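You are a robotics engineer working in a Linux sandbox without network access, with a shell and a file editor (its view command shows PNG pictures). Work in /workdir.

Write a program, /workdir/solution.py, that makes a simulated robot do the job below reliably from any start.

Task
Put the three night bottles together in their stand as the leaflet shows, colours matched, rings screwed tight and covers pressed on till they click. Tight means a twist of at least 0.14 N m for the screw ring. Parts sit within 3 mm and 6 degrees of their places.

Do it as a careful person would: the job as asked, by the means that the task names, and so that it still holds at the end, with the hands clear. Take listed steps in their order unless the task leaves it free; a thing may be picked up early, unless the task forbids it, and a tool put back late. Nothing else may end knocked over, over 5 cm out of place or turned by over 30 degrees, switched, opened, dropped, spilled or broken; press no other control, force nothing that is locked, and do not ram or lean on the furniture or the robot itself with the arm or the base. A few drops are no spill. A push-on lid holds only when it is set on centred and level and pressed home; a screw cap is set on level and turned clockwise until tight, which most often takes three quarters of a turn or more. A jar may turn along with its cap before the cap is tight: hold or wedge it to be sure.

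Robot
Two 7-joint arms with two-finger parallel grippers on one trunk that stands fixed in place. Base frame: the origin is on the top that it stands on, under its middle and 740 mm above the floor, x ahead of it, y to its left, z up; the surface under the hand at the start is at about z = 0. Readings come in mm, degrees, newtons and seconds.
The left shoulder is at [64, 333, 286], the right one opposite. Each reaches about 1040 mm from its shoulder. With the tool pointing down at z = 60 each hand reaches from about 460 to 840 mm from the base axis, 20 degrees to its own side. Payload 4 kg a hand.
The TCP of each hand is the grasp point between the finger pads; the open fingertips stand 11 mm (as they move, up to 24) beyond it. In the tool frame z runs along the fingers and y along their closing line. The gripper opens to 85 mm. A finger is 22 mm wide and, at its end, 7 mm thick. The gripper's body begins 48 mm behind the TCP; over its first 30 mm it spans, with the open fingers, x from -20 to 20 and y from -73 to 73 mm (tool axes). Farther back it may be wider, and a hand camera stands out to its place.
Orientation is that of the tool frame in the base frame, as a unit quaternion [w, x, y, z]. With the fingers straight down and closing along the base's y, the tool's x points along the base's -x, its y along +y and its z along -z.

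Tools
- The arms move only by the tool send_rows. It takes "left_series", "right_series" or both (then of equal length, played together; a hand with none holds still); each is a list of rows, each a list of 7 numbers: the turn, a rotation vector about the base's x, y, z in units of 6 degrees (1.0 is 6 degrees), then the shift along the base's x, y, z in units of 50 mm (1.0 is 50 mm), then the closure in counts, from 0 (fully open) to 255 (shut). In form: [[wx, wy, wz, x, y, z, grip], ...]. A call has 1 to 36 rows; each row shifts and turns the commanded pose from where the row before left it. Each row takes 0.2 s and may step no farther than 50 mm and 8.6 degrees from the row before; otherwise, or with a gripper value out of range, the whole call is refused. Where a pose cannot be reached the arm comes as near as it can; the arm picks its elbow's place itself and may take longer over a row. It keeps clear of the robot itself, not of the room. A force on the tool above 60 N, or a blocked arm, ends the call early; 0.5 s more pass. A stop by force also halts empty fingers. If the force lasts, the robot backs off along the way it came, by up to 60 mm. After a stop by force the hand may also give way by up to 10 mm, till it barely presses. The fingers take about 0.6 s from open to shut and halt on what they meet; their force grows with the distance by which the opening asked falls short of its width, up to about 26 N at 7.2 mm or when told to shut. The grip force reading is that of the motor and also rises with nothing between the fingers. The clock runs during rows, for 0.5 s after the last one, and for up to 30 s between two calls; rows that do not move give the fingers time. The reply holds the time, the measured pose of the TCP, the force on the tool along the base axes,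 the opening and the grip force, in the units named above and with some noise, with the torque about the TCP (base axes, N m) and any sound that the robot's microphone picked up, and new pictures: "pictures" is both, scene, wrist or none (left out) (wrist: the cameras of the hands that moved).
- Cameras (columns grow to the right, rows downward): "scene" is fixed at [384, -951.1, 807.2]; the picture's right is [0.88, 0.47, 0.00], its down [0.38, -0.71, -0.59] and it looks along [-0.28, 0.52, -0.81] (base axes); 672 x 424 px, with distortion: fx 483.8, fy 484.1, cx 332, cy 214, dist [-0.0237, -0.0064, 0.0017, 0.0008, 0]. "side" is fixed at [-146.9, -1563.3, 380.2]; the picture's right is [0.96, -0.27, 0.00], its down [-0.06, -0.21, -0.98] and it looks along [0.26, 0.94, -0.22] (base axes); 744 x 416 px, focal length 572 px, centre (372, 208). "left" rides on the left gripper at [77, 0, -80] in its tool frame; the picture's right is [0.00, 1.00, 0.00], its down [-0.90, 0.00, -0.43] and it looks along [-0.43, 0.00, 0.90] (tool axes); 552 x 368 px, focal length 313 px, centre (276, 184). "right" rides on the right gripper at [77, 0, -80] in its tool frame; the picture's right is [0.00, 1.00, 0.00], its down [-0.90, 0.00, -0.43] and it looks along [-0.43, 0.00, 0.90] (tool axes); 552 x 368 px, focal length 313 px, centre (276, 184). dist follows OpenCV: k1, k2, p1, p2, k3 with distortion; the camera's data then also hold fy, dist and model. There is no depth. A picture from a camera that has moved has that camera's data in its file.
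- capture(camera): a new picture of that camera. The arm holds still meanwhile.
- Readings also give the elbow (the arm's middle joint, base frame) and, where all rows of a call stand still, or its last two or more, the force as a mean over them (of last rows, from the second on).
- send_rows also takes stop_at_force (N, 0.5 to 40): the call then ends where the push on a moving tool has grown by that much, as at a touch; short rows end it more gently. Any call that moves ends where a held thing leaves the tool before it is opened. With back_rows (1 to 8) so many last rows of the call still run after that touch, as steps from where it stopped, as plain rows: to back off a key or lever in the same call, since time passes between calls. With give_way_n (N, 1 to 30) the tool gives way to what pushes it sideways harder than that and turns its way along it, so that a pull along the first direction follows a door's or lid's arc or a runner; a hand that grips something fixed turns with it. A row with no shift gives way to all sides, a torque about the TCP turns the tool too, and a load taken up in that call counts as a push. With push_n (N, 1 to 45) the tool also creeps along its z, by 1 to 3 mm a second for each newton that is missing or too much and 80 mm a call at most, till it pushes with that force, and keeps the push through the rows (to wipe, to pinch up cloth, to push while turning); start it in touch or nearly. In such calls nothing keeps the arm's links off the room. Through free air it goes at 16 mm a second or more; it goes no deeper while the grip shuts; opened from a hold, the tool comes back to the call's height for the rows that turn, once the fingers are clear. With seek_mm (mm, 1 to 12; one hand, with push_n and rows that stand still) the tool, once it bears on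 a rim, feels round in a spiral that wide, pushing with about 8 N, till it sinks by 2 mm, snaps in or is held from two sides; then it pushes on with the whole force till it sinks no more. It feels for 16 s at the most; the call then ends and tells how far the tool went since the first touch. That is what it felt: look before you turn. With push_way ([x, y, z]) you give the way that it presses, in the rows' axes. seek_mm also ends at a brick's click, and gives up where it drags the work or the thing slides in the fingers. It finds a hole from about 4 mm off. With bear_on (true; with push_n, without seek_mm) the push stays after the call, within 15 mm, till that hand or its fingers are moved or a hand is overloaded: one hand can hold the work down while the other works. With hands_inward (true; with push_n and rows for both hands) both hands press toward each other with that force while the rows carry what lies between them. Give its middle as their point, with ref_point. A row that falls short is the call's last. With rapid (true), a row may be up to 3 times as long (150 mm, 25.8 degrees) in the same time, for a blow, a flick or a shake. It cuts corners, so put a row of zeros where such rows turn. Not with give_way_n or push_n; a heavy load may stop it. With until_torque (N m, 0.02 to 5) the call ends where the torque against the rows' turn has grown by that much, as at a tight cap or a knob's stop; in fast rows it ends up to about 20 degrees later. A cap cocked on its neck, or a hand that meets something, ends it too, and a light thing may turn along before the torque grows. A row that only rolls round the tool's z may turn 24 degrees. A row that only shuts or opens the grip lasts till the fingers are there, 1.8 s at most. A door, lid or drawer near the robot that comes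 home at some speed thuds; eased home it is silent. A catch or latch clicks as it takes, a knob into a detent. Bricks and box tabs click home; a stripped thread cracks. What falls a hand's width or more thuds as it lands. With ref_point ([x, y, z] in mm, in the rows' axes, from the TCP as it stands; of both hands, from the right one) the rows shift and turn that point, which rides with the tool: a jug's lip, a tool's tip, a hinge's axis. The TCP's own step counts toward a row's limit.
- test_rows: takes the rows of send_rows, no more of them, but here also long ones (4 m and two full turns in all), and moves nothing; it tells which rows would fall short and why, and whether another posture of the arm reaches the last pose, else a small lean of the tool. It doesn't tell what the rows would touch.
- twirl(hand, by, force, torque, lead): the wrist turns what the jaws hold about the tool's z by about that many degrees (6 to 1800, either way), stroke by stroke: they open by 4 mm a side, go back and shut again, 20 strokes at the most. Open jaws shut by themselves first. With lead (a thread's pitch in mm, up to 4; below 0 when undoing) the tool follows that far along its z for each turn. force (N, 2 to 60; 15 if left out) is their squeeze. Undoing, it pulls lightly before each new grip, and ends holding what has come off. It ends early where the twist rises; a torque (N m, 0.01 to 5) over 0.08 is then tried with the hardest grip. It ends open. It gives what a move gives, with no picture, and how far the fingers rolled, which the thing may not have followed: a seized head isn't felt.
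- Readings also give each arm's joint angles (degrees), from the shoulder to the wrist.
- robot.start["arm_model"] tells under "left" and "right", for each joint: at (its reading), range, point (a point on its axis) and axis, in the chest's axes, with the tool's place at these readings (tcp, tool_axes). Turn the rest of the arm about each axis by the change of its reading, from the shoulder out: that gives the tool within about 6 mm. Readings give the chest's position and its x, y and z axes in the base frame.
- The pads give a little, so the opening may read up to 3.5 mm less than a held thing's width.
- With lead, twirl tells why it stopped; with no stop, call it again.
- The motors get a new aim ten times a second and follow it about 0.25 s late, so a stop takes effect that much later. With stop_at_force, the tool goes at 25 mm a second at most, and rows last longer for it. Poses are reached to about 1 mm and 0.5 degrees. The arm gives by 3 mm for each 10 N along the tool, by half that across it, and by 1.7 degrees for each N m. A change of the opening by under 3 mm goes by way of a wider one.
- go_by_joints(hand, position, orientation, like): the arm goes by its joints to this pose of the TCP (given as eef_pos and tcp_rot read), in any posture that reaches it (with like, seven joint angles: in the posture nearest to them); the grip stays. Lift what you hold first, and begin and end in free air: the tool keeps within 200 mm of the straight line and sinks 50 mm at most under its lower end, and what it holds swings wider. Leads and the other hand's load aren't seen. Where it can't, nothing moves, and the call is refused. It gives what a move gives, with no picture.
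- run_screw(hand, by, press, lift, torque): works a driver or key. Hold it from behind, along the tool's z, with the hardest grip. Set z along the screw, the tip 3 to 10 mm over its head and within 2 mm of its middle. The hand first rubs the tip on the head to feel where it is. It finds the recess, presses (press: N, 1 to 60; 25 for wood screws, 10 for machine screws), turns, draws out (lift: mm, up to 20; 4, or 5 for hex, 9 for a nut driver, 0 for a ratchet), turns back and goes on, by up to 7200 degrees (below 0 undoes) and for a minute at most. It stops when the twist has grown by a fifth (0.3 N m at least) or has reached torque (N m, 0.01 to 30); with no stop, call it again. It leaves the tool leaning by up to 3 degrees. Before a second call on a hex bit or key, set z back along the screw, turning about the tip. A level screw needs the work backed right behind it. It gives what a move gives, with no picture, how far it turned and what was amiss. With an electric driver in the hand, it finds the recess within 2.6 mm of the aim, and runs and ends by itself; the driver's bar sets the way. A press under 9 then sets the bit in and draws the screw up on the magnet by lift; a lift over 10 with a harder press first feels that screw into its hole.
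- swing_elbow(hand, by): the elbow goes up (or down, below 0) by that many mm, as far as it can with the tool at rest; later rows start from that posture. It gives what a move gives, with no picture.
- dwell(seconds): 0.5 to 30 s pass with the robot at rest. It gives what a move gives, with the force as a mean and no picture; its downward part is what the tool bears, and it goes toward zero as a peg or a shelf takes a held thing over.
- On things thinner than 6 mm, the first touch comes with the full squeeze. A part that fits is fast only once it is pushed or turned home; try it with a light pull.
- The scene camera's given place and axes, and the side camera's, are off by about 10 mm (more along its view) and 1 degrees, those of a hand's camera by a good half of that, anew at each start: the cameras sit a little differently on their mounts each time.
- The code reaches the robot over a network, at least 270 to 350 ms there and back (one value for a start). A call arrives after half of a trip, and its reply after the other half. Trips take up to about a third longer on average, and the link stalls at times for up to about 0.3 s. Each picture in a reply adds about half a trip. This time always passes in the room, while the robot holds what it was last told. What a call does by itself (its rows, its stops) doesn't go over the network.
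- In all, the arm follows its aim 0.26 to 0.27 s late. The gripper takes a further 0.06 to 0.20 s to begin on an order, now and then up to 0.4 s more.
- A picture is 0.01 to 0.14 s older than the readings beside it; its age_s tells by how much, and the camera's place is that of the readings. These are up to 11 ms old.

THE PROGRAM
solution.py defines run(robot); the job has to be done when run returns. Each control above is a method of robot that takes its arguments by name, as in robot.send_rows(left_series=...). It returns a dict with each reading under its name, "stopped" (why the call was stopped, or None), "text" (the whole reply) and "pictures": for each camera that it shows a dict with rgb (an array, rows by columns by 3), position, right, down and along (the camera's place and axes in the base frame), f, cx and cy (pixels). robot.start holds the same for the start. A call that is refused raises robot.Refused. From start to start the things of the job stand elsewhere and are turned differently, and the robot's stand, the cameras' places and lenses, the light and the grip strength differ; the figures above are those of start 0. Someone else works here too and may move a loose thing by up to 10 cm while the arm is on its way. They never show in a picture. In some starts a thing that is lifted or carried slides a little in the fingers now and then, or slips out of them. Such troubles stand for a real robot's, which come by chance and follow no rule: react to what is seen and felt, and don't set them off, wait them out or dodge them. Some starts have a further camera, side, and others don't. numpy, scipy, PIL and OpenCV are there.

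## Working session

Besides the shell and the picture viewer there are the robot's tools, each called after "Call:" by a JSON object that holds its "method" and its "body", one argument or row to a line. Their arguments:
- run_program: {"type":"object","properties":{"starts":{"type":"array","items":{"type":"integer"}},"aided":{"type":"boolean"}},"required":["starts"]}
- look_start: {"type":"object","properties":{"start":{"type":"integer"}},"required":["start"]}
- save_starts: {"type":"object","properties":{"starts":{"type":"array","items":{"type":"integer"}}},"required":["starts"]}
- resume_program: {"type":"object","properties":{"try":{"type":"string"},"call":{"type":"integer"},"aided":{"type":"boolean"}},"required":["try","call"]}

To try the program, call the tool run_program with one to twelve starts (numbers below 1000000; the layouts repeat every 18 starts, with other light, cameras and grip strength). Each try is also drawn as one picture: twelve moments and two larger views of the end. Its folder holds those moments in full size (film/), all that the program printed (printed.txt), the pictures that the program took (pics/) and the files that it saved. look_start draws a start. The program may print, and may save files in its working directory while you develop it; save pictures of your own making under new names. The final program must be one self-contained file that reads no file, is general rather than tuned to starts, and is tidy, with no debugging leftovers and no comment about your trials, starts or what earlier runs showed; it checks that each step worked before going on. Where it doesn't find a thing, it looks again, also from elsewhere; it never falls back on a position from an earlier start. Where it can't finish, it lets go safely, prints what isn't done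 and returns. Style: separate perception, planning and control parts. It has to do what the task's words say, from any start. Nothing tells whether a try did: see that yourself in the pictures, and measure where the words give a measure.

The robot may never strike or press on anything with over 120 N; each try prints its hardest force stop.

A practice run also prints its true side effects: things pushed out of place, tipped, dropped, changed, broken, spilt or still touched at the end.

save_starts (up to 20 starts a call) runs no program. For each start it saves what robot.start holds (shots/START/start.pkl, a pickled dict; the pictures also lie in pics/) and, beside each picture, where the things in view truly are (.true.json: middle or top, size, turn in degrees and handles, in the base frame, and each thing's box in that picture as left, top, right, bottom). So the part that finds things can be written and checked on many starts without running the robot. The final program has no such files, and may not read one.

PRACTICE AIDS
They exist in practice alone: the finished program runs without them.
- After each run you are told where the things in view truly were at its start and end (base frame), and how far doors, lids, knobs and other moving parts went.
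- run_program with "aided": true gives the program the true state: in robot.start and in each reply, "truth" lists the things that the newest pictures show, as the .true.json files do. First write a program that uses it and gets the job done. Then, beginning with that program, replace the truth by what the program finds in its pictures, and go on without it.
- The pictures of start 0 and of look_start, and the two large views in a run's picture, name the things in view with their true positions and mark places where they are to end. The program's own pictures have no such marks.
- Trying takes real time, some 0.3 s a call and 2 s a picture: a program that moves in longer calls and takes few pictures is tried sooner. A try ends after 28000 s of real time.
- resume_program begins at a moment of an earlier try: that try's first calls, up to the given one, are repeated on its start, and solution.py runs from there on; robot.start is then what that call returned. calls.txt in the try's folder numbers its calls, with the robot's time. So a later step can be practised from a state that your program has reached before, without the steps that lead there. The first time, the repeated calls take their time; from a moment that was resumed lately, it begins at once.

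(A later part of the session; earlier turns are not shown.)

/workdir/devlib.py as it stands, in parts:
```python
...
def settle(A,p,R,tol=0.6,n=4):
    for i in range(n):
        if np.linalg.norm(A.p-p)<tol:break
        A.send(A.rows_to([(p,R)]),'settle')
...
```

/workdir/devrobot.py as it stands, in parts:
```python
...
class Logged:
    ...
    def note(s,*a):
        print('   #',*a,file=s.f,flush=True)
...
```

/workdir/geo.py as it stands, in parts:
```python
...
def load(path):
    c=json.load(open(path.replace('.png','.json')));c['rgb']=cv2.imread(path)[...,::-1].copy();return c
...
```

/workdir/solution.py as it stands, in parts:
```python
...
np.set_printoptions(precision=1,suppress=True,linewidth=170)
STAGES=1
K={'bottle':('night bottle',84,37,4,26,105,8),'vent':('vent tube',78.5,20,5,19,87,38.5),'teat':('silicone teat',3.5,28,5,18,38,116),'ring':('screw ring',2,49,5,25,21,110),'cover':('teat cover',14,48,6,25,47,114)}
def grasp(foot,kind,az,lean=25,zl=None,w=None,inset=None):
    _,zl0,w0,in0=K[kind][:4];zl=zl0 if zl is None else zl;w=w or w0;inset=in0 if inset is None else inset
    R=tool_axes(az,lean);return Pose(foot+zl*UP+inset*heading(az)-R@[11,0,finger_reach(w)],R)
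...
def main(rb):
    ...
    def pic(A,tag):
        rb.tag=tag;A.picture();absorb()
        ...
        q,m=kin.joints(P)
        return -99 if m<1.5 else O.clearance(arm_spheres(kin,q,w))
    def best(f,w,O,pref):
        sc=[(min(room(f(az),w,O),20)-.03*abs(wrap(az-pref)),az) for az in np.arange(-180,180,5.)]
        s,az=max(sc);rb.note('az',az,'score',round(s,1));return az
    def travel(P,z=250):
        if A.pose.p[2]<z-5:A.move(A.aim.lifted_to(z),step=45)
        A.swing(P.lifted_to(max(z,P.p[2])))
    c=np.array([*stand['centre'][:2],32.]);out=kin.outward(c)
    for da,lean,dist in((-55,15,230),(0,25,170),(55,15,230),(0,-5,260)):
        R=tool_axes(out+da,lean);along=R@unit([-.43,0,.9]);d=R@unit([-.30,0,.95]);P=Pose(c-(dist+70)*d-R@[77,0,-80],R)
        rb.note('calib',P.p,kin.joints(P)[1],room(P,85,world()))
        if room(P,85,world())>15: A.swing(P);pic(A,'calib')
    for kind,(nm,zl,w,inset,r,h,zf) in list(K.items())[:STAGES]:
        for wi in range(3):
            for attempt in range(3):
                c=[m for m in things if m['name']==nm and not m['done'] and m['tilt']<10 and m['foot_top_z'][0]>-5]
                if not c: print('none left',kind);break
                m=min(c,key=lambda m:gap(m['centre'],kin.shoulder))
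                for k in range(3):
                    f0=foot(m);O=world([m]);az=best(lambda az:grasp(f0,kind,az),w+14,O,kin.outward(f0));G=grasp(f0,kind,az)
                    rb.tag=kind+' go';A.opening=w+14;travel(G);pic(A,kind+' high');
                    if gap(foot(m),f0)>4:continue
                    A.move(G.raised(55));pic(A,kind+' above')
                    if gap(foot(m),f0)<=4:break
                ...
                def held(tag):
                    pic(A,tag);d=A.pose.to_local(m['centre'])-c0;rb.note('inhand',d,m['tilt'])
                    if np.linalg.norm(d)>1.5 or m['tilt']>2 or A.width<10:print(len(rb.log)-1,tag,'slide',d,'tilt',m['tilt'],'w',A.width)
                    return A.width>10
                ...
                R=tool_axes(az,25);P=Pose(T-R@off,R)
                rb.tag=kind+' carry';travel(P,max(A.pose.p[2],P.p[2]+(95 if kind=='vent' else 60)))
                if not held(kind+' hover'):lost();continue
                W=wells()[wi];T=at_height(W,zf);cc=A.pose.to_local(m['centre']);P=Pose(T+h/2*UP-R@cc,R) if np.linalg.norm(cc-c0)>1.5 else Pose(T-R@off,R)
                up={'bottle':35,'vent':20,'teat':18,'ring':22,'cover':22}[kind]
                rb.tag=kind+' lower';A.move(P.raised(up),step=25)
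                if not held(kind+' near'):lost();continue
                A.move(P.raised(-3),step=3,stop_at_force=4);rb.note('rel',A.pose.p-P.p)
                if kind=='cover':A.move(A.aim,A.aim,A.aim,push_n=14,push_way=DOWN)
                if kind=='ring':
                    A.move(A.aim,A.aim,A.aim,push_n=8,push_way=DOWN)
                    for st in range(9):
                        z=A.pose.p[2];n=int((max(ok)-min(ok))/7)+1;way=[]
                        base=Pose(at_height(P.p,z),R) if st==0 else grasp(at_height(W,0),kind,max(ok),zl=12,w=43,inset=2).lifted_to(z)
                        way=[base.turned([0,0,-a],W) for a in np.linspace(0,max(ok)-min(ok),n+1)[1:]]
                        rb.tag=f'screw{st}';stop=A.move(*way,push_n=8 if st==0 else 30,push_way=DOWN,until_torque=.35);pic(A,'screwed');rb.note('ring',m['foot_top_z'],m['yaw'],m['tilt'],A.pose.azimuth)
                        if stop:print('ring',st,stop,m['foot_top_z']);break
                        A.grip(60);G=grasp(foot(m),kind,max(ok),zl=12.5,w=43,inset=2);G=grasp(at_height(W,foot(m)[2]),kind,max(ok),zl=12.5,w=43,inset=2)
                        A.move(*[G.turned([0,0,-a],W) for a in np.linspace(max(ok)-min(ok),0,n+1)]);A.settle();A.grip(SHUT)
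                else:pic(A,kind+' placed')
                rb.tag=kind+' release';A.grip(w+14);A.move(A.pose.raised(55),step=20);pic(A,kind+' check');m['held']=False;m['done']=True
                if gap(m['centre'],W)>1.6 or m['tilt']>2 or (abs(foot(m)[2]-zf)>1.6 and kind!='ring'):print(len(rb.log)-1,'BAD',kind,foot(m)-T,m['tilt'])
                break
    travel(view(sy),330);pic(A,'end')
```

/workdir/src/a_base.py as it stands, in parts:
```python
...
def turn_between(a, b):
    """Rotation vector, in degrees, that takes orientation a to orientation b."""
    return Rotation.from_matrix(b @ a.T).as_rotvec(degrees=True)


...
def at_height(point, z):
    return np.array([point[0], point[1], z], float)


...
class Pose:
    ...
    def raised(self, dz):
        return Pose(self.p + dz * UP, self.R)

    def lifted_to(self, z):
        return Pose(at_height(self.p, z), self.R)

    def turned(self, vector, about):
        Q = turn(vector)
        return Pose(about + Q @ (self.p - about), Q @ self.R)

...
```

```bash
cd /workdir; python3 - <<'E'
s=open('src/e_control.py').read()
a=s.index('        """Go in straight lines');b=s.index('        for first in')
s=s[:a]+'''        """Go in straight lines through poses, where a number sets the opening; tells why it stopped early."""
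        rows = []
        for item in way:
            pose, self.opening = (item, self.opening) if isinstance(item, Pose) else (self.aim, item)
            closure = 255.0 if self.opening == SHUT else float(np.clip((OPEN - self.opening) / OPEN * 253, 0, 255))
            spin, shift = turn_between(self.aim.R, pose.R), pose.p - self.aim.p
            n = int(max(1, np.ceil(np.linalg.norm(shift) / step), np.ceil(np.linalg.norm(spin) / turn_step)))
            rows += [[float(v) for v in (*(spin / n / 6), *(shift / n / 50), closure)]] * n
            self.aim = pose
'''+s[b:]
s=s.replace("        self.opening = opening\n        self.move(self.aim)\n","        self.move(opening)\n")
open('src/e_control.py','w').write(s)
s=open('solution.py').read()
s=s.replace('STAGES=1','STAGES=5')
s=s.replace("    c=np.array([*stand['centre'][:2],32.]);out","""    for nm,order in(('night bottle',(2,0,1)),('screw ring',(1,2,0)),('teat cover',(2,0,1))):
        for m,o in zip(sorted([m for m in things if m['name']==nm],key=lambda m:-m['centre'][1]),order):m['well']=o
    c=np.array([*stand['centre'][:2],32.]);out""")
s=s.replace("and not m['done'] and m['tilt']<10","and not m['done'] and m.get('well',wi)==wi and m['tilt']<10")
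a=s.index("                    for st in range(9):");b=s.index("                else:pic(A,kind+' placed')")
s=s[:a]+"""                    span=max(ok)-min(ok);n=int(span/8.3)+1;arc=np.linspace(0,span,n+1);G=P;z0=A.pose.p[2];rb.note('seated',z0-P.p[2]+zf)
                    for st in range(9):
                        way=[G.lifted_to(A.aim.p[2]).turned([0,0,-a],W) for a in arc[1:]]
                        rb.tag=f'screw{st}';stop=A.move(*way,push_n=8 if st==0 else 30,push_way=DOWN,until_torque=.35)
                        if st in(0,2) or stop:pic(A,'screwed');rb.note('ring',m['foot_top_z'],m['yaw'],m['tilt'],A.pose.azimuth)
                        if stop:break
                        G=grasp(at_height(W,zf+A.pose.p[2]-P.p[2]),kind,max(ok),zl=14.5,w=43,inset=2)
                        if st:G=G.lifted_to(A.pose.p[2]+1.5)
                        rb.tag='back';A.move(A.aim.lifted_to(A.pose.p[2]),58.,*[G.turned([0,0,-a],W) for a in arc[-2::-1]]);A.settle();A.grip(SHUT)
                    print('ring',st,bool(stop),m['foot_top_z'],round(z0-P.p[2]+zf,1),end='; ')
"""+s[b:]
s=s.replace("if kind=='cover':A.move(A.aim,A.aim,A.aim,push_n=14,push_way=DOWN)","if kind=='cover':\n                    h1='snap' in A.text;A.move(A.aim,A.aim,A.aim,push_n=14,push_way=DOWN);print('snap',h1,'snap' in A.text,end='; ')")
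s=s.replace("rb.tag=kind+' release';A.grip(w+14);A.move(A.pose.raised(55),step=20)","rb.tag=kind+' release';A.move(A.aim.lifted_to(A.pose.p[2]),w+14.,A.pose.raised(55),step=20)")
s=s.replace("if np.linalg.norm(d)>1.5 or m['tilt']>2 or A.width<10:print(len(rb.log)-1,tag,'slide',d,'tilt',m['tilt'],'w',A.width)","if np.linalg.norm(d-m.get('d',0))>1.9 or A.width<10:print(len(rb.log)-1,tag,'slide',d,'tilt',m['tilt'],'w',A.width);m['d']=d")
open('solution.py','w').write(s)
E
```

```text
(no output)
```

Call:
{"method": "run_program", "body": {
  "starts": [2,6,7,8,9,10,11,12,13,14,15,17],
  "aided": true
}}

```text
start 2: the program ran to its end; ended at 662 s after 364 calls; force stops 0; side effects: none; picture: runs/017_start2/film.png
truly, at the start (base frame, mm): bottle stand middle [191.0, -341.0, 16.0], turned -100.0 degrees; night bottle middle [173.0, -49.0, 57.0], turned -89.0 degrees; vent tube middle [263.0, 28.0, 55.0], turned -89.0 degrees; silicone teat middle [126.0, -553.0, 23.0], turned -89.0 degrees; night bottle middle [174.0, -125.0, 57.0], turned -89.0 degrees; vent tube middle [265.0, -48.0, 55.0], turned -89.0 degrees; silicone teat middle [128.0, -629.0, 23.0], turned -89.0 degrees; night bottle middle [171.0, 27.0, 57.0], turned -89.0 degrees; vent tube middle [266.0, -124.0, 55.0], turned -89.0 degrees; silicone teat middle [130.0, -705.0, 23.0], turned -89.0 degrees; screw ring middle [205.0, -704.0, 14.0], turned 91.0 degrees; teat cover middle [278.0, -626.0, 28.0], turned 91.0 degrees; screw ring middle [201.0, -552.0, 14.0], turned 91.0 degrees; teat cover middle [280.0, -702.0, 28.0], turned 91.0 degrees; screw ring middle [203.0, -628.0, 14.0], turned 91.0 degrees; teat cover middle [276.0, -550.0, 28.0], turned 91.0 degrees
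truly, at the end (base frame, mm): bottle stand middle [191.0, -341.0, 16.0], turned -100.0 degrees; night bottle middle [206.0, -254.0, 61.0], turned -152.0 degrees; vent tube middle [247.0, -672.0, 48.0], turned -173.0 degrees; silicone teat middle [206.0, -254.0, 135.0], turned 23.0 degrees; night bottle middle [191.0, -342.0, 61.0], turned -159.0 degrees; vent tube middle [192.0, -342.0, 82.0], turned 32.0 degrees; silicone teat middle [192.0, -341.0, 135.0], turned -174.0 degrees; night bottle middle [175.0, -427.0, 61.0], turned 139.0 degrees; vent tube middle [206.0, -254.0, 82.0], turned -127.0 degrees; silicone teat middle [175.0, -427.0, 132.0], turned -116.0 degrees; screw ring middle [206.0, -254.0, 112.0], turned -170.0 degrees; teat cover middle [206.0, -254.0, 137.0], turned 46.0 degrees; screw ring middle [191.0, -342.0, 113.0], turned 84.0 degrees; teat cover middle [191.0, -342.0, 138.0], turned 116.0 degrees; screw ring middle [175.0, -427.0, 112.0], turned -175.0 degrees; teat cover middle [175.0, -427.0, 139.0], turned 105.0 degrees
121 vent hover slide [157.2 199.3 109.3] tilt 100 w 0.0
  lost [219.0, -637.0, 29.0] 100 [-5.0, 62.0]
none left vent
180 BAD teat [ 0.3 -1.3 -3. ] 0
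192 ring hover slide [ 0.3  0.3 -2.2] tilt 3 w 47.7
ring 5 True [102.0, 122.0] 107.2; ring 8 False [103.0, 124.0] 106.7; 277 moved vent tube [218.0, -637.0, 29.0] [248.0, -672.0, 48.0] 180
ring 5 True [102.0, 123.0] 106.5; snap True False; snap True False; snap False False; real 1277.2783477306366 sim 661.4 calls 365

start 6: the program ran to its end; ended at 660 s after 358 calls; force stops 0; side effects: none; picture: runs/017_start6/film.png
truly, at the start (base frame, mm): bottle stand middle [186.0, -318.0, 16.0], turned -90.0 degrees; night bottle middle [159.0, -34.0, 57.0], turned -93.0 degrees; vent tube middle [255.0, 38.0, 55.0], turned -93.0 degrees; silicone teat middle [74.0, -591.0, 23.0], turned -82.0 degrees; night bottle middle [155.0, -110.0, 57.0], turned -93.0 degrees; vent tube middle [251.0, -38.0, 55.0], turned -93.0 degrees; silicone teat middle [85.0, -666.0, 23.0], turned -82.0 degrees; night bottle middle [163.0, 42.0, 57.0], turned -93.0 degrees; vent tube middle [247.0, -114.0, 55.0], turned -93.0 degrees; silicone teat middle [96.0, -741.0, 23.0], turned -82.0 degrees; screw ring middle [170.0, -730.0, 14.0], turned 98.0 degrees; teat cover middle [233.0, -644.0, 28.0], turned 98.0 degrees; screw ring middle [148.0, -580.0, 14.0], turned 98.0 degrees; teat cover middle [244.0, -720.0, 28.0], turned 98.0 degrees; screw ring middle [159.0, -655.0, 14.0], turned 98.0 degrees; teat cover middle [222.0, -569.0, 28.0], turned 98.0 degrees
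truly, at the end (base frame, mm): bottle stand middle [186.0, -318.0, 16.0], turned -90.0 degrees; night bottle middle [186.0, -229.0, 61.0], turned -139.0 degrees; vent tube middle [186.0, -406.0, 82.0], turned 161.0 degrees; silicone teat middle [186.0, -229.0, 135.0], turned 35.0 degrees; night bottle middle [187.0, -318.0, 61.0], turned -169.0 degrees; vent tube middle [187.0, -317.0, 82.0], turned -155.0 degrees; silicone teat middle [187.0, -318.0, 135.0], turned 4.0 degrees; night bottle middle [186.0, -407.0, 61.0], turned 147.0 degrees; vent tube middle [186.0, -229.0, 82.0], turned -120.0 degrees; silicone teat middle [186.0, -406.0, 135.0], turned -33.0 degrees; screw ring middle [186.0, -229.0, 112.0], turned -156.0 degrees; teat cover middle [186.0, -229.0, 137.0], turned -161.0 degrees; screw ring middle [187.0, -318.0, 112.0], turned 173.0 degrees; teat cover middle [187.0, -318.0, 137.0], turned 143.0 degrees; screw ring middle [186.0, -407.0, 112.0], turned 135.0 degrees; teat cover middle [186.0, -407.0, 137.0], turned 123.0 degrees
ring 5 True [102.0, 123.0] 106.5; ring 5 True [102.0, 122.0] 106.9; ring 5 True [102.0, 123.0] 107.0; snap True False; snap True False; snap False True; real 1259.7829122543335 sim 658.9 calls 359

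start 7: the program crashed; ended at 609 s after 319 calls; force stops 0; side effects: none; picture: runs/017_start7/film.png
truly, at the start (base frame, mm): bottle stand middle [161.0, 156.0, 16.0], turned -87.0 degrees; night bottle middle [174.0, 504.0, 57.0], turned -94.0 degrees; vent tube middle [270.0, 574.0, 55.0], turned -94.0 degrees; silicone teat middle [107.0, -47.0, 23.0], turned -90.0 degrees; night bottle middle [169.0, 428.0, 57.0], turned -94.0 degrees; vent tube middle [265.0, 498.0, 55.0], turned -94.0 degrees; silicone teat middle [107.0, -123.0, 23.0], turned -90.0 degrees; night bottle middle [179.0, 580.0, 57.0], turned -94.0 degrees; vent tube middle [260.0, 422.0, 55.0], turned -94.0 degrees; silicone teat middle [106.0, -199.0, 23.0], turned -90.0 degrees; screw ring middle [181.0, -199.0, 14.0], turned 90.0 degrees; teat cover middle [257.0, -124.0, 28.0], turned 90.0 degrees; screw ring middle [182.0, -47.0, 14.0], turned 90.0 degrees; teat cover middle [256.0, -200.0, 28.0], turned 90.0 degrees; screw ring middle [182.0, -123.0, 14.0], turned 90.0 degrees; teat cover middle [257.0, -48.0, 28.0], turned 90.0 degrees
truly, at the end (base frame, mm): bottle stand middle [161.0, 156.0, 16.0], turned -87.0 degrees; night bottle middle [157.0, 243.0, 61.0], turned 150.0 degrees; vent tube middle [166.0, 68.0, 82.0], turned 123.0 degrees; silicone teat middle [157.0, 244.0, 135.0], turned -107.0 degrees; night bottle middle [162.0, 155.0, 61.0], turned 149.0 degrees; vent tube middle [162.0, 156.0, 82.0], turned 117.0 degrees; silicone teat middle [162.0, 156.0, 135.0], turned 140.0 degrees; night bottle middle [166.0, 68.0, 61.0], turned 106.0 degrees; vent tube middle [157.0, 244.0, 82.0], turned -180.0 degrees; silicone teat middle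 [166.0, 68.0, 135.0], turned -157.0 degrees; screw ring middle [157.0, 243.0, 112.0], turned -153.0 degrees; teat cover middle [157.0, 243.0, 137.0], turned 124.0 degrees; screw ring middle [162.0, 155.0, 112.0], turned 61.0 degrees; teat cover middle [256.0, -200.0, 28.0], turned 90.0 degrees; screw ring middle [166.0, 68.0, 112.0], turned 101.0 degrees; teat cover middle [257.0, -48.0, 28.0], turned 90.0 degrees
120 vent lifted slide [0.9 0.3 2.7] tilt 0 w 20.4
ring 5 True [102.0, 123.0] 106.8; ring 5 True [102.0, 122.0] 109.6; ring 5 True [102.0, 123.0] 106.9; snap True False; real 1179.659466266632 sim 608.9 calls 319
Traceback (most recent call last):
  File "solution.py", line 13, in run
    try: main(rb)
         ~~~~^^^^
  File "solution.py", line 86, in main
    rb.tag=kind+' go';A.opening=w+14;travel(G);pic(A,kind+' high');
                                     ~~~~~~^^^
  File "solution.py", line 70, in travel
    A.swing(P.lifted_to(max(z,P.p[2])))
    ~~~~~~~^^^^^^^^^^^^^^^^^^^^^^^^^^^^
  File "<string>", line 282, in swing
  File "/workdir/devrobot.py", line 15, in call
    try:r=getattr(s._r,name)(**kw)
          ~~~~~~~~~~~~~~~~~~^^^^^^
Refused: it found no way there; nothing moved

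start 8: the program ran to its end; ended at 638 s after 352 calls; force stops 0; side effects: none; picture: runs/017_start8/film.png
truly, at the start (base frame, mm): bottle stand middle [194.0, -317.0, 16.0], turned -91.0 degrees; night bottle middle [149.0, -30.0, 57.0], turned -88.0 degrees; vent tube middle [238.0, 49.0, 55.0], turned -88.0 degrees; silicone teat middle [68.0, -578.0, 23.0], turned -77.0 degrees; night bottle middle [151.0, -106.0, 57.0], turned -88.0 degrees; vent tube middle [241.0, -27.0, 55.0], turned -88.0 degrees; silicone teat middle [85.0, -652.0, 23.0], turned -77.0 degrees; night bottle middle [146.0, 46.0, 57.0], turned -88.0 degrees; vent tube middle [243.0, -103.0, 55.0], turned -88.0 degrees; silicone teat middle [102.0, -726.0, 23.0], turned -77.0 degrees; screw ring middle [175.0, -709.0, 14.0], turned 103.0 degrees; teat cover middle [231.0, -618.0, 28.0], turned 103.0 degrees; screw ring middle [141.0, -561.0, 14.0], turned 103.0 degrees; teat cover middle [248.0, -692.0, 28.0], turned 103.0 degrees; screw ring middle [158.0, -635.0, 14.0], turned 103.0 degrees; teat cover middle [214.0, -544.0, 28.0], turned 103.0 degrees
truly, at the end (base frame, mm): bottle stand middle [194.0, -317.0, 16.0], turned -91.0 degrees; night bottle middle [196.0, -229.0, 61.0], turned -140.0 degrees; vent tube middle [278.0, -487.0, 12.0], turned -123.0 degrees; silicone teat middle [196.0, -229.0, 135.0], turned 42.0 degrees; night bottle middle [195.0, -318.0, 61.0], turned -170.0 degrees; vent tube middle [194.0, -318.0, 82.0], turned -155.0 degrees; silicone teat middle [194.0, -318.0, 135.0], turned 11.0 degrees; night bottle middle [193.0, -406.0, 61.0], turned 147.0 degrees; vent tube middle [196.0, -229.0, 82.0], turned -114.0 degrees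; silicone teat middle [193.0, -406.0, 132.0], turned -17.0 degrees; screw ring middle [196.0, -229.0, 112.0], turned -157.0 degrees; teat cover middle [196.0, -229.0, 139.0], turned -160.0 degrees; screw ring middle [195.0, -318.0, 112.0], turned 174.0 degrees; teat cover middle [195.0, -318.0, 137.0], turned 144.0 degrees; screw ring middle [193.0, -406.0, 112.0], turned 133.0 degrees; teat cover middle [193.0, -406.0, 137.0], turned 129.0 degrees
121 vent hover slide [ 84.2 130.1 169.5] tilt 78 w 0.0
  lost [278.0, -487.0, 12.0] 79 [-18.0, 43.0]
none left vent
180 BAD teat [ 0.5 -0.  -3. ] 0
ring 5 True [102.0, 122.0] 106.5; ring 5 True [102.0, 123.0] 106.6; ring 5 True [102.0, 122.0] 106.6; 304 cover hover slide [1.4 0.6 1.8] tilt 4 w 47.5
snap False False; snap True False; snap True False; real 1163.1241307258606 sim 637.0 calls 353

start 9: the program ran to its end; ended at 653 s after 356 calls; force stops 0; side effects: none; picture: runs/017_start9/film.png
truly, at the start (base frame, mm): bottle stand middle [177.0, -338.0, 16.0], turned -86.0 degrees; night bottle middle [154.0, -30.0, 57.0], turned -89.0 degrees; vent tube middle [244.0, 48.0, 55.0], turned -89.0 degrees; silicone teat middle [126.0, -557.0, 23.0], turned -88.0 degrees; night bottle middle [156.0, -106.0, 57.0], turned -89.0 degrees; vent tube middle [246.0, -28.0, 55.0], turned -89.0 degrees; silicone teat middle [128.0, -633.0, 23.0], turned -88.0 degrees; night bottle middle [152.0, 46.0, 57.0], turned -89.0 degrees; vent tube middle [248.0, -104.0, 55.0], turned -89.0 degrees; silicone teat middle [131.0, -709.0, 23.0], turned -88.0 degrees; screw ring middle [206.0, -707.0, 14.0], turned 92.0 degrees; teat cover middle [278.0, -629.0, 28.0], turned 92.0 degrees; screw ring middle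 [201.0, -555.0, 14.0], turned 92.0 degrees; teat cover middle [281.0, -705.0, 28.0], turned 92.0 degrees; screw ring middle [203.0, -631.0, 14.0], turned 92.0 degrees; teat cover middle [276.0, -553.0, 28.0], turned 92.0 degrees
truly, at the end (base frame, mm): bottle stand middle [177.0, -338.0, 16.0], turned -86.0 degrees; night bottle middle [171.0, -250.0, 61.0], turned -142.0 degrees; vent tube middle [183.0, -426.0, 82.0], turned 147.0 degrees; silicone teat middle [171.0, -250.0, 135.0], turned 39.0 degrees; night bottle middle [178.0, -338.0, 61.0], turned -176.0 degrees; vent tube middle [178.0, -338.0, 82.0], turned -172.0 degrees; silicone teat middle [178.0, -338.0, 135.0], turned -7.0 degrees; night bottle middle [183.0, -426.0, 61.0], turned 137.0 degrees; vent tube middle [171.0, -250.0, 82.0], turned -117.0 degrees; silicone teat middle [183.0, -426.0, 135.0], turned -48.0 degrees; screw ring middle [171.0, -250.0, 112.0], turned -157.0 degrees; teat cover middle [171.0, -250.0, 137.0], turned -163.0 degrees; screw ring middle [178.0, -338.0, 112.0], turned 156.0 degrees; teat cover middle [178.0, -338.0, 137.0], turned 137.0 degrees; screw ring middle [183.0, -426.0, 112.0], turned 130.0 degrees; teat cover middle [183.0, -426.0, 137.0], turned 107.0 degrees
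ring 5 True [102.0, 122.0] 106.6; ring 5 True [102.0, 122.0] 106.4; ring 5 True [102.0, 122.0] 106.9; snap True False; snap True False; snap True False; real 1191.188199043274 sim 651.9 calls 357

start 10: the program ran to its end; ended at 687 s after 360 calls; force stops 0; side effects: none; picture: runs/017_start10/film.png
truly, at the start (base frame, mm): bottle stand middle [187.0, -335.0, 16.0], turned -82.0 degrees; night bottle middle [166.0, -2.0, 57.0], turned -94.0 degrees; vent tube middle [264.0, 66.0, 55.0], turned -94.0 degrees; silicone teat middle [73.0, -573.0, 23.0], turned -86.0 degrees; night bottle middle [160.0, -78.0, 57.0], turned -94.0 degrees; vent tube middle [258.0, -9.0, 55.0], turned -94.0 degrees; silicone teat middle [78.0, -649.0, 23.0], turned -86.0 degrees; night bottle middle [172.0, 73.0, 57.0], turned -94.0 degrees; vent tube middle [252.0, -85.0, 55.0], turned -94.0 degrees; silicone teat middle [83.0, -725.0, 23.0], turned -86.0 degrees; screw ring middle [158.0, -720.0, 14.0], turned 94.0 degrees; teat cover middle [228.0, -639.0, 28.0], turned 94.0 degrees; screw ring middle [148.0, -568.0, 14.0], turned 94.0 degrees; teat cover middle [233.0, -715.0, 28.0], turned 94.0 degrees; screw ring middle [153.0, -644.0, 14.0], turned 94.0 degrees; teat cover middle [223.0, -563.0, 28.0], turned 94.0 degrees
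truly, at the end (base frame, mm): bottle stand middle [187.0, -335.0, 16.0], turned -82.0 degrees; night bottle middle [175.0, -247.0, 61.0], turned -147.0 degrees; vent tube middle [199.0, -422.0, 82.0], turned 66.0 degrees; silicone teat middle [175.0, -247.0, 135.0], turned 33.0 degrees; night bottle middle [187.0, -336.0, 61.0], turned -176.0 degrees; vent tube middle [188.0, -335.0, 82.0], turned -166.0 degrees; silicone teat middle [187.0, -335.0, 135.0], turned 2.0 degrees; night bottle middle [199.0, -422.0, 61.0], turned 143.0 degrees; vent tube middle [175.0, -247.0, 82.0], turned -126.0 degrees; silicone teat middle [199.0, -422.0, 135.0], turned -103.0 degrees; screw ring middle [175.0, -247.0, 112.0], turned -158.0 degrees; teat cover middle [175.0, -247.0, 137.0], turned -166.0 degrees; screw ring middle [187.0, -336.0, 112.0], turned 165.0 degrees; teat cover middle [187.0, -336.0, 137.0], turned 149.0 degrees; screw ring middle [199.0, -422.0, 112.0], turned 9.0 degrees; teat cover middle [199.0, -422.0, 137.0], turned 114.0 degrees
ring 5 True [102.0, 122.0] 106.2; ring 5 True [102.0, 123.0] 106.8; ring 6 True [102.0, 123.0] 111.1; snap True False; snap True False; snap True False; real 1284.97483420372 sim 686.1 calls 361

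start 11: the program ran to its end; ended at 662 s after 359 calls; force stops 0; side effects: none; picture: runs/017_start11/film.png
truly, at the start (base frame, mm): bottle stand middle [195.0, -343.0, 16.0], turned -78.0 degrees; night bottle middle [175.0, 4.0, 57.0], turned -89.0 degrees; vent tube middle [266.0, 82.0, 55.0], turned -89.0 degrees; silicone teat middle [77.0, -562.0, 23.0], turned -87.0 degrees; night bottle middle [177.0, -72.0, 57.0], turned -89.0 degrees; vent tube middle [267.0, 6.0, 55.0], turned -89.0 degrees; silicone teat middle [81.0, -638.0, 23.0], turned -87.0 degrees; night bottle middle [174.0, 80.0, 57.0], turned -89.0 degrees; vent tube middle [269.0, -70.0, 55.0], turned -89.0 degrees; silicone teat middle [84.0, -714.0, 23.0], turned -87.0 degrees; screw ring middle [159.0, -710.0, 14.0], turned 93.0 degrees; teat cover middle [231.0, -631.0, 28.0], turned 93.0 degrees; screw ring middle [152.0, -558.0, 14.0], turned 93.0 degrees; teat cover middle [234.0, -707.0, 28.0], turned 93.0 degrees; screw ring middle [156.0, -634.0, 14.0], turned 93.0 degrees; teat cover middle [227.0, -555.0, 28.0], turned 93.0 degrees
truly, at the end (base frame, mm): bottle stand middle [195.0, -343.0, 16.0], turned -78.0 degrees; night bottle middle [177.0, -257.0, 61.0], turned -147.0 degrees; vent tube middle [214.0, -429.0, 82.0], turned 156.0 degrees; silicone teat middle [177.0, -258.0, 135.0], turned 29.0 degrees; night bottle middle [196.0, -342.0, 61.0], turned -170.0 degrees; vent tube middle [196.0, -342.0, 82.0], turned -166.0 degrees; silicone teat middle [196.0, -342.0, 135.0], turned -15.0 degrees; night bottle middle [214.0, -429.0, 61.0], turned 145.0 degrees; vent tube middle [177.0, -258.0, 82.0], turned -134.0 degrees; silicone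 teat middle [214.0, -429.0, 135.0], turned -18.0 degrees; screw ring middle [177.0, -257.0, 112.0], turned -164.0 degrees; teat cover middle [177.0, -257.0, 137.0], turned -171.0 degrees; screw ring middle [196.0, -342.0, 112.0], turned 161.0 degrees; teat cover middle [196.0, -342.0, 137.0], turned 155.0 degrees; screw ring middle [214.0, -429.0, 112.0], turned 134.0 degrees; teat cover middle [214.0, -429.0, 137.0], turned 112.0 degrees
150 moved silicone teat [81.0, -638.0, 23.0] [69.0, -610.0, 23.0] 0
ring 5 True [102.0, 122.0] 106.4; ring 5 True [102.0, 122.0] 106.4; ring 5 True [102.0, 122.0] 106.3; snap False True; snap True False; snap False True; real 1216.127184867859 sim 661.5 calls 360

start 12: the program crashed; ended at 33 s after 13 calls; force stops 0; side effects: none; picture: runs/017_start12/film.png
truly, at the start (base frame, mm): bottle stand middle [196.0, -346.0, 16.0], turned -99.0 degrees; night bottle middle [170.0, -19.0, 57.0], turned -97.0 degrees; vent tube middle [270.0, 46.0, 55.0], turned -97.0 degrees; silicone teat middle [94.0, -554.0, 23.0], turned -89.0 degrees; night bottle middle [161.0, -95.0, 57.0], turned -97.0 degrees; vent tube middle [261.0, -30.0, 55.0], turned -97.0 degrees; silicone teat middle [94.0, -630.0, 23.0], turned -89.0 degrees; night bottle middle [178.0, 56.0, 57.0], turned -97.0 degrees; vent tube middle [252.0, -105.0, 55.0], turned -97.0 degrees; silicone teat middle [95.0, -706.0, 23.0], turned -89.0 degrees; screw ring middle [170.0, -705.0, 14.0], turned 91.0 degrees; teat cover middle [244.0, -628.0, 28.0], turned 91.0 degrees; screw ring middle [169.0, -553.0, 14.0], turned 91.0 degrees; teat cover middle [245.0, -704.0, 28.0], turned 91.0 degrees; screw ring middle [169.0, -629.0, 14.0],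 turned 91.0 degrees; teat cover middle [244.0, -552.0, 28.0], turned 91.0 degrees
truly, at the end (base frame, mm): bottle stand middle [196.0, -346.0, 16.0], turned -99.0 degrees; night bottle middle [170.0, -19.0, 57.0], turned -97.0 degrees; vent tube middle [270.0, 46.0, 55.0], turned -97.0 degrees; silicone teat middle [94.0, -554.0, 23.0], turned -89.0 degrees; night bottle middle [161.0, -95.0, 57.0], turned -97.0 degrees; vent tube middle [261.0, -30.0, 55.0], turned -97.0 degrees; silicone teat middle [94.0, -630.0, 23.0], turned -89.0 degrees; night bottle middle [178.0, 56.0, 57.0], turned -97.0 degrees; vent tube middle [252.0, -105.0, 55.0], turned -97.0 degrees; silicone teat middle [95.0, -706.0, 23.0], turned -89.0 degrees; screw ring middle [170.0, -705.0, 14.0], turned 91.0 degrees; teat cover middle [244.0, -628.0, 28.0], turned 91.0 degrees; screw ring middle [169.0, -553.0, 14.0], turned 91.0 degrees; teat cover middle [245.0, -704.0, 28.0], turned 91.0 degrees; screw ring middle [169.0, -629.0, 14.0], turned 91.0 degrees; teat cover middle [244.0, -552.0, 28.0], turned 91.0 degrees
real 32.38556718826294 sim 32.4 calls 14
Traceback (most recent call last):
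  File "solution.py", line 13, in run
    try: main(rb)
         ~~~~^^^^
  File "solution.py", line 76, in main
    rb.note('calib',P.p,kin.joints(P)[1],room(P,85,world()))
                                                   ~~~~~^^
  File "solution.py", line 57, in world
    if m is not stand and not any(m is s for s in skip):O.add_post(m['centre'],m['size'][0]/2 if 'teat'!=m['name'][-4:] else 12,m['foot_top_z'][1])
                                                                               ~^^^^^^^^
KeyError: 'size'

start 13: the program crashed; ended at 530 s after 283 calls; force stops 0; side effects: night teat is still touched; night ring is still touched; picture: runs/017_start13/film.png
truly, at the start (base frame, mm): bottle stand middle [177.0, -323.0, 16.0], turned -88.0 degrees; night bottle middle [165.0, -34.0, 57.0], turned -90.0 degrees; vent tube middle [258.0, 41.0, 55.0], turned -90.0 degrees; silicone teat middle [85.0, -566.0, 23.0], turned -87.0 degrees; night bottle middle [165.0, -110.0, 57.0], turned -90.0 degrees; vent tube middle [257.0, -35.0, 55.0], turned -90.0 degrees; silicone teat middle [90.0, -642.0, 23.0], turned -87.0 degrees; night bottle middle [166.0, 42.0, 57.0], turned -90.0 degrees; vent tube middle [257.0, -111.0, 55.0], turned -90.0 degrees; silicone teat middle [94.0, -718.0, 23.0], turned -87.0 degrees; screw ring middle [169.0, -713.0, 14.0], turned 93.0 degrees; teat cover middle [239.0, -633.0, 28.0], turned 93.0 degrees; screw ring middle [160.0, -562.0, 14.0], turned 93.0 degrees; teat cover middle [244.0, -709.0, 28.0], turned 93.0 degrees; screw ring middle [164.0, -638.0, 14.0], turned 93.0 degrees; teat cover middle [235.0, -557.0, 28.0], turned 93.0 degrees
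truly, at the end (base frame, mm): bottle stand middle [177.0, -323.0, 16.0], turned -88.0 degrees; night bottle middle [174.0, -236.0, 61.0], turned -135.0 degrees; vent tube middle [141.0, -381.0, 70.0], turned -175.0 degrees; silicone teat middle [174.0, -236.0, 135.0], turned 54.0 degrees; night bottle middle [177.0, -323.0, 61.0], turned -165.0 degrees; vent tube middle [177.0, -322.0, 82.0], turned 176.0 degrees; silicone teat middle [177.0, -322.0, 135.0], turned -21.0 degrees; night bottle middle [189.0, -421.0, 69.0], turned 157.0 degrees; vent tube middle [174.0, -236.0, 82.0], turned -106.0 degrees; silicone teat middle [113.0, -372.0, 114.0], turned -18.0 degrees; screw ring middle [174.0, -236.0, 112.0], turned -148.0 degrees; teat cover middle [240.0, -633.0, 28.0], turned 93.0 degrees; screw ring middle [177.0, -323.0, 112.0], turned 173.0 degrees; teat cover middle [244.0, -709.0, 28.0], turned 93.0 degrees; screw ring middle [163.0, -635.0, 201.0], turned 93.0 degrees; teat cover middle [235.0, -557.0, 28.0], turned 93.0 degrees
67 bottle hover slide [ 5.8 -0.8  6.2] tilt 7 w 36.7
73 BAD bottle [ 11.9 -10.1   2. ] 21
123 vent near slide [-7.3  0.2  3.7] tilt 12 w 20.8
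127 BAD vent [-8.1  5.9 11.5] 14
181 BAD teat [ 0.9 -2.1 11. ] 13
ring 8 False [103.0, 124.0] 106.7; 257 moved silicone teat [176.0, -415.0, 150.0] [113.0, -372.0, 115.0] 32
257 moved vent tube [169.0, -405.0, 98.0] [141.0, -381.0, 70.0] 34
ring 5 True [102.0, 122.0] 106.6; real 1085.3273606300354 sim 529.4 calls 284
Traceback (most recent call last):
  File "solution.py", line 13, in run
    try: main(rb)
         ~~~~^^^^
  File "solution.py", line 104, in main
    az=max(ok);rb.note('stroke',min(ok),max(ok))
ValueError: max() iterable argument is empty

start 14: the program ran to its end; ended at 660 s after 366 calls; force stops 0; side effects: none; picture: runs/017_start14/film.png
truly, at the start (base frame, mm): bottle stand middle [179.0, -332.0, 16.0], turned -96.0 degrees; night bottle middle [152.0, -15.0, 57.0], turned -97.0 degrees; vent tube middle [253.0, 49.0, 55.0], turned -97.0 degrees; silicone teat middle [81.0, -576.0, 23.0], turned -80.0 degrees; night bottle middle [143.0, -90.0, 57.0], turned -97.0 degrees; vent tube middle [244.0, -27.0, 55.0], turned -97.0 degrees; silicone teat middle [95.0, -651.0, 23.0], turned -80.0 degrees; night bottle middle [162.0, 60.0, 57.0], turned -97.0 degrees; vent tube middle [234.0, -102.0, 55.0], turned -97.0 degrees; silicone teat middle [109.0, -726.0, 23.0], turned -80.0 degrees; screw ring middle [182.0, -712.0, 14.0], turned 100.0 degrees; teat cover middle [243.0, -624.0, 28.0], turned 100.0 degrees; screw ring middle [155.0, -563.0, 14.0], turned 100.0 degrees; teat cover middle [256.0, -699.0, 28.0], turned 100.0 degrees; screw ring middle [169.0, -638.0, 14.0], turned 100.0 degrees; teat cover middle [229.0, -549.0, 28.0], turned 100.0 degrees
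truly, at the end (base frame, mm): bottle stand middle [179.0, -332.0, 16.0], turned -96.0 degrees; night bottle middle [189.0, -244.0, 61.0], turned -147.0 degrees; vent tube middle [170.0, -419.0, 82.0], turned 72.0 degrees; silicone teat middle [189.0, -245.0, 135.0], turned 40.0 degrees; night bottle middle [180.0, -332.0, 61.0], turned 177.0 degrees; vent tube middle [180.0, -332.0, 82.0], turned 171.0 degrees; silicone teat middle [180.0, -332.0, 135.0], turned -19.0 degrees; night bottle middle [170.0, -419.0, 61.0], turned 139.0 degrees; vent tube middle [189.0, -244.0, 82.0], turned -127.0 degrees; silicone teat middle [170.0, -419.0, 135.0], turned -119.0 degrees; screw ring middle [189.0, -244.0, 112.0], turned -157.0 degrees; teat cover middle [189.0, -244.0, 137.0], turned -165.0 degrees; screw ring middle [180.0, -332.0, 112.0], turned 174.0 degrees; teat cover middle [180.0, -332.0, 137.0], turned 136.0 degrees; screw ring middle [170.0, -419.0, 112.0], turned 153.0 degrees; teat cover middle [170.0, -419.0, 138.0], turned 115.0 degrees
ring 5 True [102.0, 122.0] 106.8; ring 5 True [102.0, 122.0] 106.6; ring 8 False [103.0, 124.0] 106.5; snap True False; snap True False; snap True False; real 1270.7669034004211 sim 659.3 calls 367

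start 15: the program ran to its end; ended at 660 s after 354 calls; force stops 0; side effects: none; picture: runs/017_start15/film.png
truly, at the start (base frame, mm): bottle stand middle [194.0, -345.0, 16.0], turned -88.0 degrees; night bottle middle [153.0, -27.0, 57.0], turned -90.0 degrees; vent tube middle [245.0, 48.0, 55.0], turned -90.0 degrees; silicone teat middle [87.0, -562.0, 23.0], turned -86.0 degrees; night bottle middle [152.0, -103.0, 57.0], turned -90.0 degrees; vent tube middle [245.0, -28.0, 55.0], turned -90.0 degrees; silicone teat middle [92.0, -638.0, 23.0], turned -86.0 degrees; night bottle middle [153.0, 49.0, 57.0], turned -90.0 degrees; vent tube middle [244.0, -104.0, 55.0], turned -90.0 degrees; silicone teat middle [97.0, -714.0, 23.0], turned -86.0 degrees; screw ring middle [172.0, -709.0, 14.0], turned 94.0 degrees; teat cover middle [242.0, -629.0, 28.0], turned 94.0 degrees; screw ring middle [162.0, -558.0, 14.0], turned 94.0 degrees; teat cover middle [247.0, -705.0, 28.0], turned 94.0 degrees; screw ring middle [167.0, -633.0, 14.0], turned 94.0 degrees; teat cover middle [237.0, -553.0, 28.0], turned 94.0 degrees
truly, at the end (base frame, mm): bottle stand middle [195.0, -345.0, 16.0], turned -88.0 degrees; night bottle middle [191.0, -257.0, 61.0], turned -153.0 degrees; vent tube middle [197.0, -433.0, 82.0], turned 155.0 degrees; silicone teat middle [191.0, -257.0, 135.0], turned 27.0 degrees; night bottle middle [194.0, -344.0, 61.0], turned 179.0 degrees; vent tube middle [194.0, -344.0, 82.0], turned -168.0 degrees; silicone teat middle [194.0, -345.0, 135.0], turned -4.0 degrees; night bottle middle [197.0, -433.0, 61.0], turned 145.0 degrees; vent tube middle [191.0, -257.0, 82.0], turned -128.0 degrees;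 silicone teat middle [197.0, -433.0, 135.0], turned -36.0 degrees; screw ring middle [191.0, -257.0, 112.0], turned -165.0 degrees; teat cover middle [191.0, -257.0, 137.0], turned -166.0 degrees; screw ring middle [194.0, -344.0, 112.0], turned 160.0 degrees; teat cover middle [194.0, -344.0, 137.0], turned 150.0 degrees; screw ring middle [197.0, -433.0, 112.0], turned 132.0 degrees; teat cover middle [197.0, -433.0, 137.0], turned 113.0 degrees
ring 5 True [102.0, 122.0] 106.5; ring 5 True [102.0, 122.0] 106.3; ring 5 True [102.0, 122.0] 106.9; snap True False; snap True False; snap False True; real 1248.919677734375 sim 659.2 calls 355

start 17: the program ran to its end; ended at 667 s after 367 calls; force stops 0; side effects: none; picture: runs/017_start17/film.png
truly, at the start (base frame, mm): bottle stand middle [171.0, -340.0, 16.0], turned -91.0 degrees; night bottle middle [176.0, -9.0, 57.0], turned -87.0 degrees; vent tube middle [264.0, 72.0, 55.0], turned -87.0 degrees; silicone teat middle [112.0, -551.0, 23.0], turned -90.0 degrees; night bottle middle [180.0, -85.0, 57.0], turned -87.0 degrees; vent tube middle [268.0, -4.0, 55.0], turned -87.0 degrees; silicone teat middle [113.0, -627.0, 23.0], turned -90.0 degrees; night bottle middle [172.0, 67.0, 57.0], turned -87.0 degrees; vent tube middle [272.0, -80.0, 55.0], turned -87.0 degrees; silicone teat middle [113.0, -703.0, 23.0], turned -90.0 degrees; screw ring middle [188.0, -702.0, 14.0], turned 90.0 degrees; teat cover middle [263.0, -625.0, 28.0], turned 90.0 degrees; screw ring middle [187.0, -550.0, 14.0], turned 90.0 degrees; teat cover middle [263.0, -701.0, 28.0], turned 90.0 degrees; screw ring middle [188.0, -626.0, 14.0], turned 90.0 degrees; teat cover middle [262.0, -549.0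, 28.0], turned 90.0 degrees
truly, at the end (base frame, mm): bottle stand middle [171.0, -340.0, 16.0], turned -91.0 degrees; night bottle middle [173.0, -251.0, 61.0], turned -136.0 degrees; vent tube middle [169.0, -428.0, 82.0], turned 149.0 degrees; silicone teat middle [173.0, -252.0, 135.0], turned -50.0 degrees; night bottle middle [172.0, -339.0, 61.0], turned -164.0 degrees; vent tube middle [172.0, -340.0, 82.0], turned -154.0 degrees; silicone teat middle [172.0, -340.0, 135.0], turned 3.0 degrees; night bottle middle [169.0, -428.0, 61.0], turned 140.0 degrees; vent tube middle [173.0, -251.0, 82.0], turned 162.0 degrees; silicone teat middle [169.0, -428.0, 135.0], turned -42.0 degrees; screw ring middle [173.0, -251.0, 112.0], turned -138.0 degrees; teat cover middle [173.0, -251.0, 138.0], turned -164.0 degrees; screw ring middle [172.0, -339.0, 112.0], turned 164.0 degrees; teat cover middle [172.0, -339.0, 137.0], turned 130.0 degrees; screw ring middle [169.0, -428.0, 112.0], turned 128.0 degrees; teat cover middle [169.0, -428.0, 137.0], turned 91.0 degrees
65 bottle lifted slide [1.8 0.2 2.6] tilt 3 w 36.9
ring 8 False [103.0, 124.0] 106.9; ring 5 True [102.0, 122.0] 106.6; ring 5 True [102.0, 122.0] 106.4; snap True False; snap True False; snap False True; real 1262.1851735115051 sim 666.4 calls 368
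```

```bash
cd /workdir; cat > t_screw.py <<'E'
import pickle,sys,numpy as np
for s in sys.argv[1:]:
    L=pickle.load(open(s+'/log.pkl','rb'));print(s)
    side='left' if 'start7' in s else 'right';line=''
    for a,e in zip(L,L[1:]):
        if a['tag'].startswith('screw') and a['name']!='capture':
            r=a['reply'];p=np.array(r[side+'_eef_pos'])
            if a['tag']=='screw0':line+='\n'
            line+=f" |z{p[2]:.1f} T{r[side+'_ft_torque'][2]:.2f} w{r[side+'_width']:.0f}"+(' STOP'+r['stopped'][14:17] if r['stopped'] else '')
            if e['name']=='capture':
                T=[t for t in e['reply']['truth'] if np.linalg.norm(np.array(t['centre'][:2])-p[:2])<25 and ('ring' in t['name'] or 'night' in t['name'])]
                line+=' '+' '.join(f"{t['name'][0]}{t['yaw']:.0f}" for t in T)
    print(line)
E
python3 t_screw.py runs/017_start{2,14,17,10}; grep -E "stroke" runs/017_start{2,14,17}/trace.txt | awk '{printf "%d..%d ",$4,$5}'; echo; grep -B3 -A1 REFUSED runs/017_start7/trace.txt | cut -c1-200; python3 -c "
import pickle
L=pickle.load(open('runs/017_start12/log.pkl','rb'));print([t for e in L for t in e['reply'].get('truth',[]) if 'size' not in t][:3])"
```

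```text
runs/017_start2

 |z129.1 T0.02 w48 n-141 s-152 |z142.0 T0.09 w42 |z141.2 T0.01 w42 n-142 s27 |z140.0 T0.01 w42 |z138.9 T0.11 w43 |z139.1 T0.00 w42 STOP 4  n-152 s-170
 |z130.2 T0.01 w49 n-154 s17 |z143.4 T0.00 w43 |z145.0 T0.03 w40 n-156 s-162 |z150.2 T0.28 w29 |z151.6 T0.23 w28 |z154.3 T0.17 w25 |z155.8 T0.28 w22 |z159.9 T0.19 w16 |z162.3 T0.22 w13
 |z131.0 T0.03 w48 n154 s-159 |z140.8 T0.04 w43 |z139.9 T0.02 w42 n151 s21 |z138.9 T0.03 w43 |z138.2 T0.14 w42 |z138.9 T-0.02 w43 STOP 3  n139 s-175
runs/017_start14

 |z130.0 T0.06 w48 n-139 s-146 |z141.2 T0.07 w43 |z141.7 T0.03 w42 n-142 s34 |z140.6 T0.03 w42 |z141.4 T0.17 w42 |z144.1 T0.03 w39 STOP 3  n-147 s-156
 |z130.6 T-0.01 w48 n-179 s179 |z142.3 T0.08 w43 |z141.6 T0.04 w42 n178 s-1 |z142.7 T0.02 w42 |z143.6 T0.11 w40 |z148.3 T0.03 w28 STOP 4  n177 s174
 |z130.3 T0.02 w48 n147 s146 |z142.3 T-0.02 w42 |z142.3 T0.04 w42 n144 s-36 |z143.6 T0.06 w41 |z148.7 T0.24 w29 |z148.9 T0.22 w29 |z148.8 T0.18 w29 |z150.3 T0.17 w29 |z151.8 T0.14 w28
runs/017_start17

 |z130.3 T0.02 w47 n-124 s-145 |z140.9 T-0.02 w43 |z141.8 T0.00 w42 n-127 s34 |z142.6 T0.05 w42 |z148.7 T0.24 w28 |z149.0 T0.10 w29 |z150.0 T0.22 w28 |z153.1 T0.30 w27 |z158.9 T0.19 w17
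 |z130.2 T0.03 w48 n-158 s171 |z140.8 T0.04 w43 |z141.2 T0.02 w42 n-160 s-7 |z141.1 T0.05 w42 |z140.9 T0.10 w42 |z144.7 T0.02 w39 STOP 3  n-164 s164
 |z129.5 T0.06 w48 n155 s143 |z141.3 T0.05 w42 |z139.8 T0.03 w43 n152 s-38 |z139.4 T0.01 w42 |z139.7 T0.12 w42 |z139.8 T-0.01 w42 STOP 3  n140 s128
runs/017_start10

 |z130.7 T0.01 w48 n-131 s-141 |z141.6 T0.02 w42 |z139.7 T0.03 w43 n-133 s38 |z139.2 T0.01 w42 |z137.7 T0.16 w43 |z138.2 T-0.02 w42 STOP 3  n-147 s-158
 |z130.9 T0.02 w47 n-165 s177 |z140.9 T0.05 w42 |z140.0 T-0.03 w42 n-166 s-2 |z140.2 T-0.02 w42 |z139.5 T0.13 w42 |z139.5 T0.00 w42 STOP 3  n-176 s165
 |z134.2 T0.04 w48 n155 s149 |z142.1 T0.00 w42 |z141.5 T0.00 w42 n150 s-33 |z140.2 T0.04 w42 |z140.4 T0.01 w42 |z139.6 T0.02 w42 |z141.3 T0.00 w42 STOP 7  n143 s8
-17..72 -49..40 -85..4 -11..78 -46..43 -84..5 -10..79 -50..39 -86..3 
317 pic cover check
   # az -70.0 score 20.0
318 [609s/1179] cover go send  p=[160.6, 240.2, 249.7] F=[0.3, -0.7, -1.0] w=62.8  
   # REFUSED go_by_joints it found no way there; nothing moved
[{'name': 'blue long-sleeved top', 'centre': [300.0, 335.0, 19.0], 'corners': [[213.0, 294.0, 2.0], [372.0, 252.0, 7.0], [348.0, 450.0, 6.0], [272.0, 462.0, 4.0]], 'top_z': 56.0, 'own_corners': [[252.0, 326.0, 3.0], [266.0, 382.0, 2.0], [278.0, 460.0, 2.0], [343.0, 450.0, 1.0]], 'lies_open': 0.25, 'neck': [312.0, 461.0, 2.0]}, {'name': 'blue long-sleeved top', 'centre': [300.0, 335.0, 19.0], 'corners': [[213.0, 294.0, 2.0], [372.0, 252.0, 7.0], [348.0, 450.0, 6.0], [272.0, 462.0, 4.0]], 'top_z': 56.0, 'own_corners': [[252.0, 326.0, 3.0], [266.0, 382.0, 2.0], [278.0, 460.0, 2.0], [343.0, 450.0, 1.0]], 'lies_open': 0.25, 'neck': [312.0, 461.0, 2.0]}]
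```

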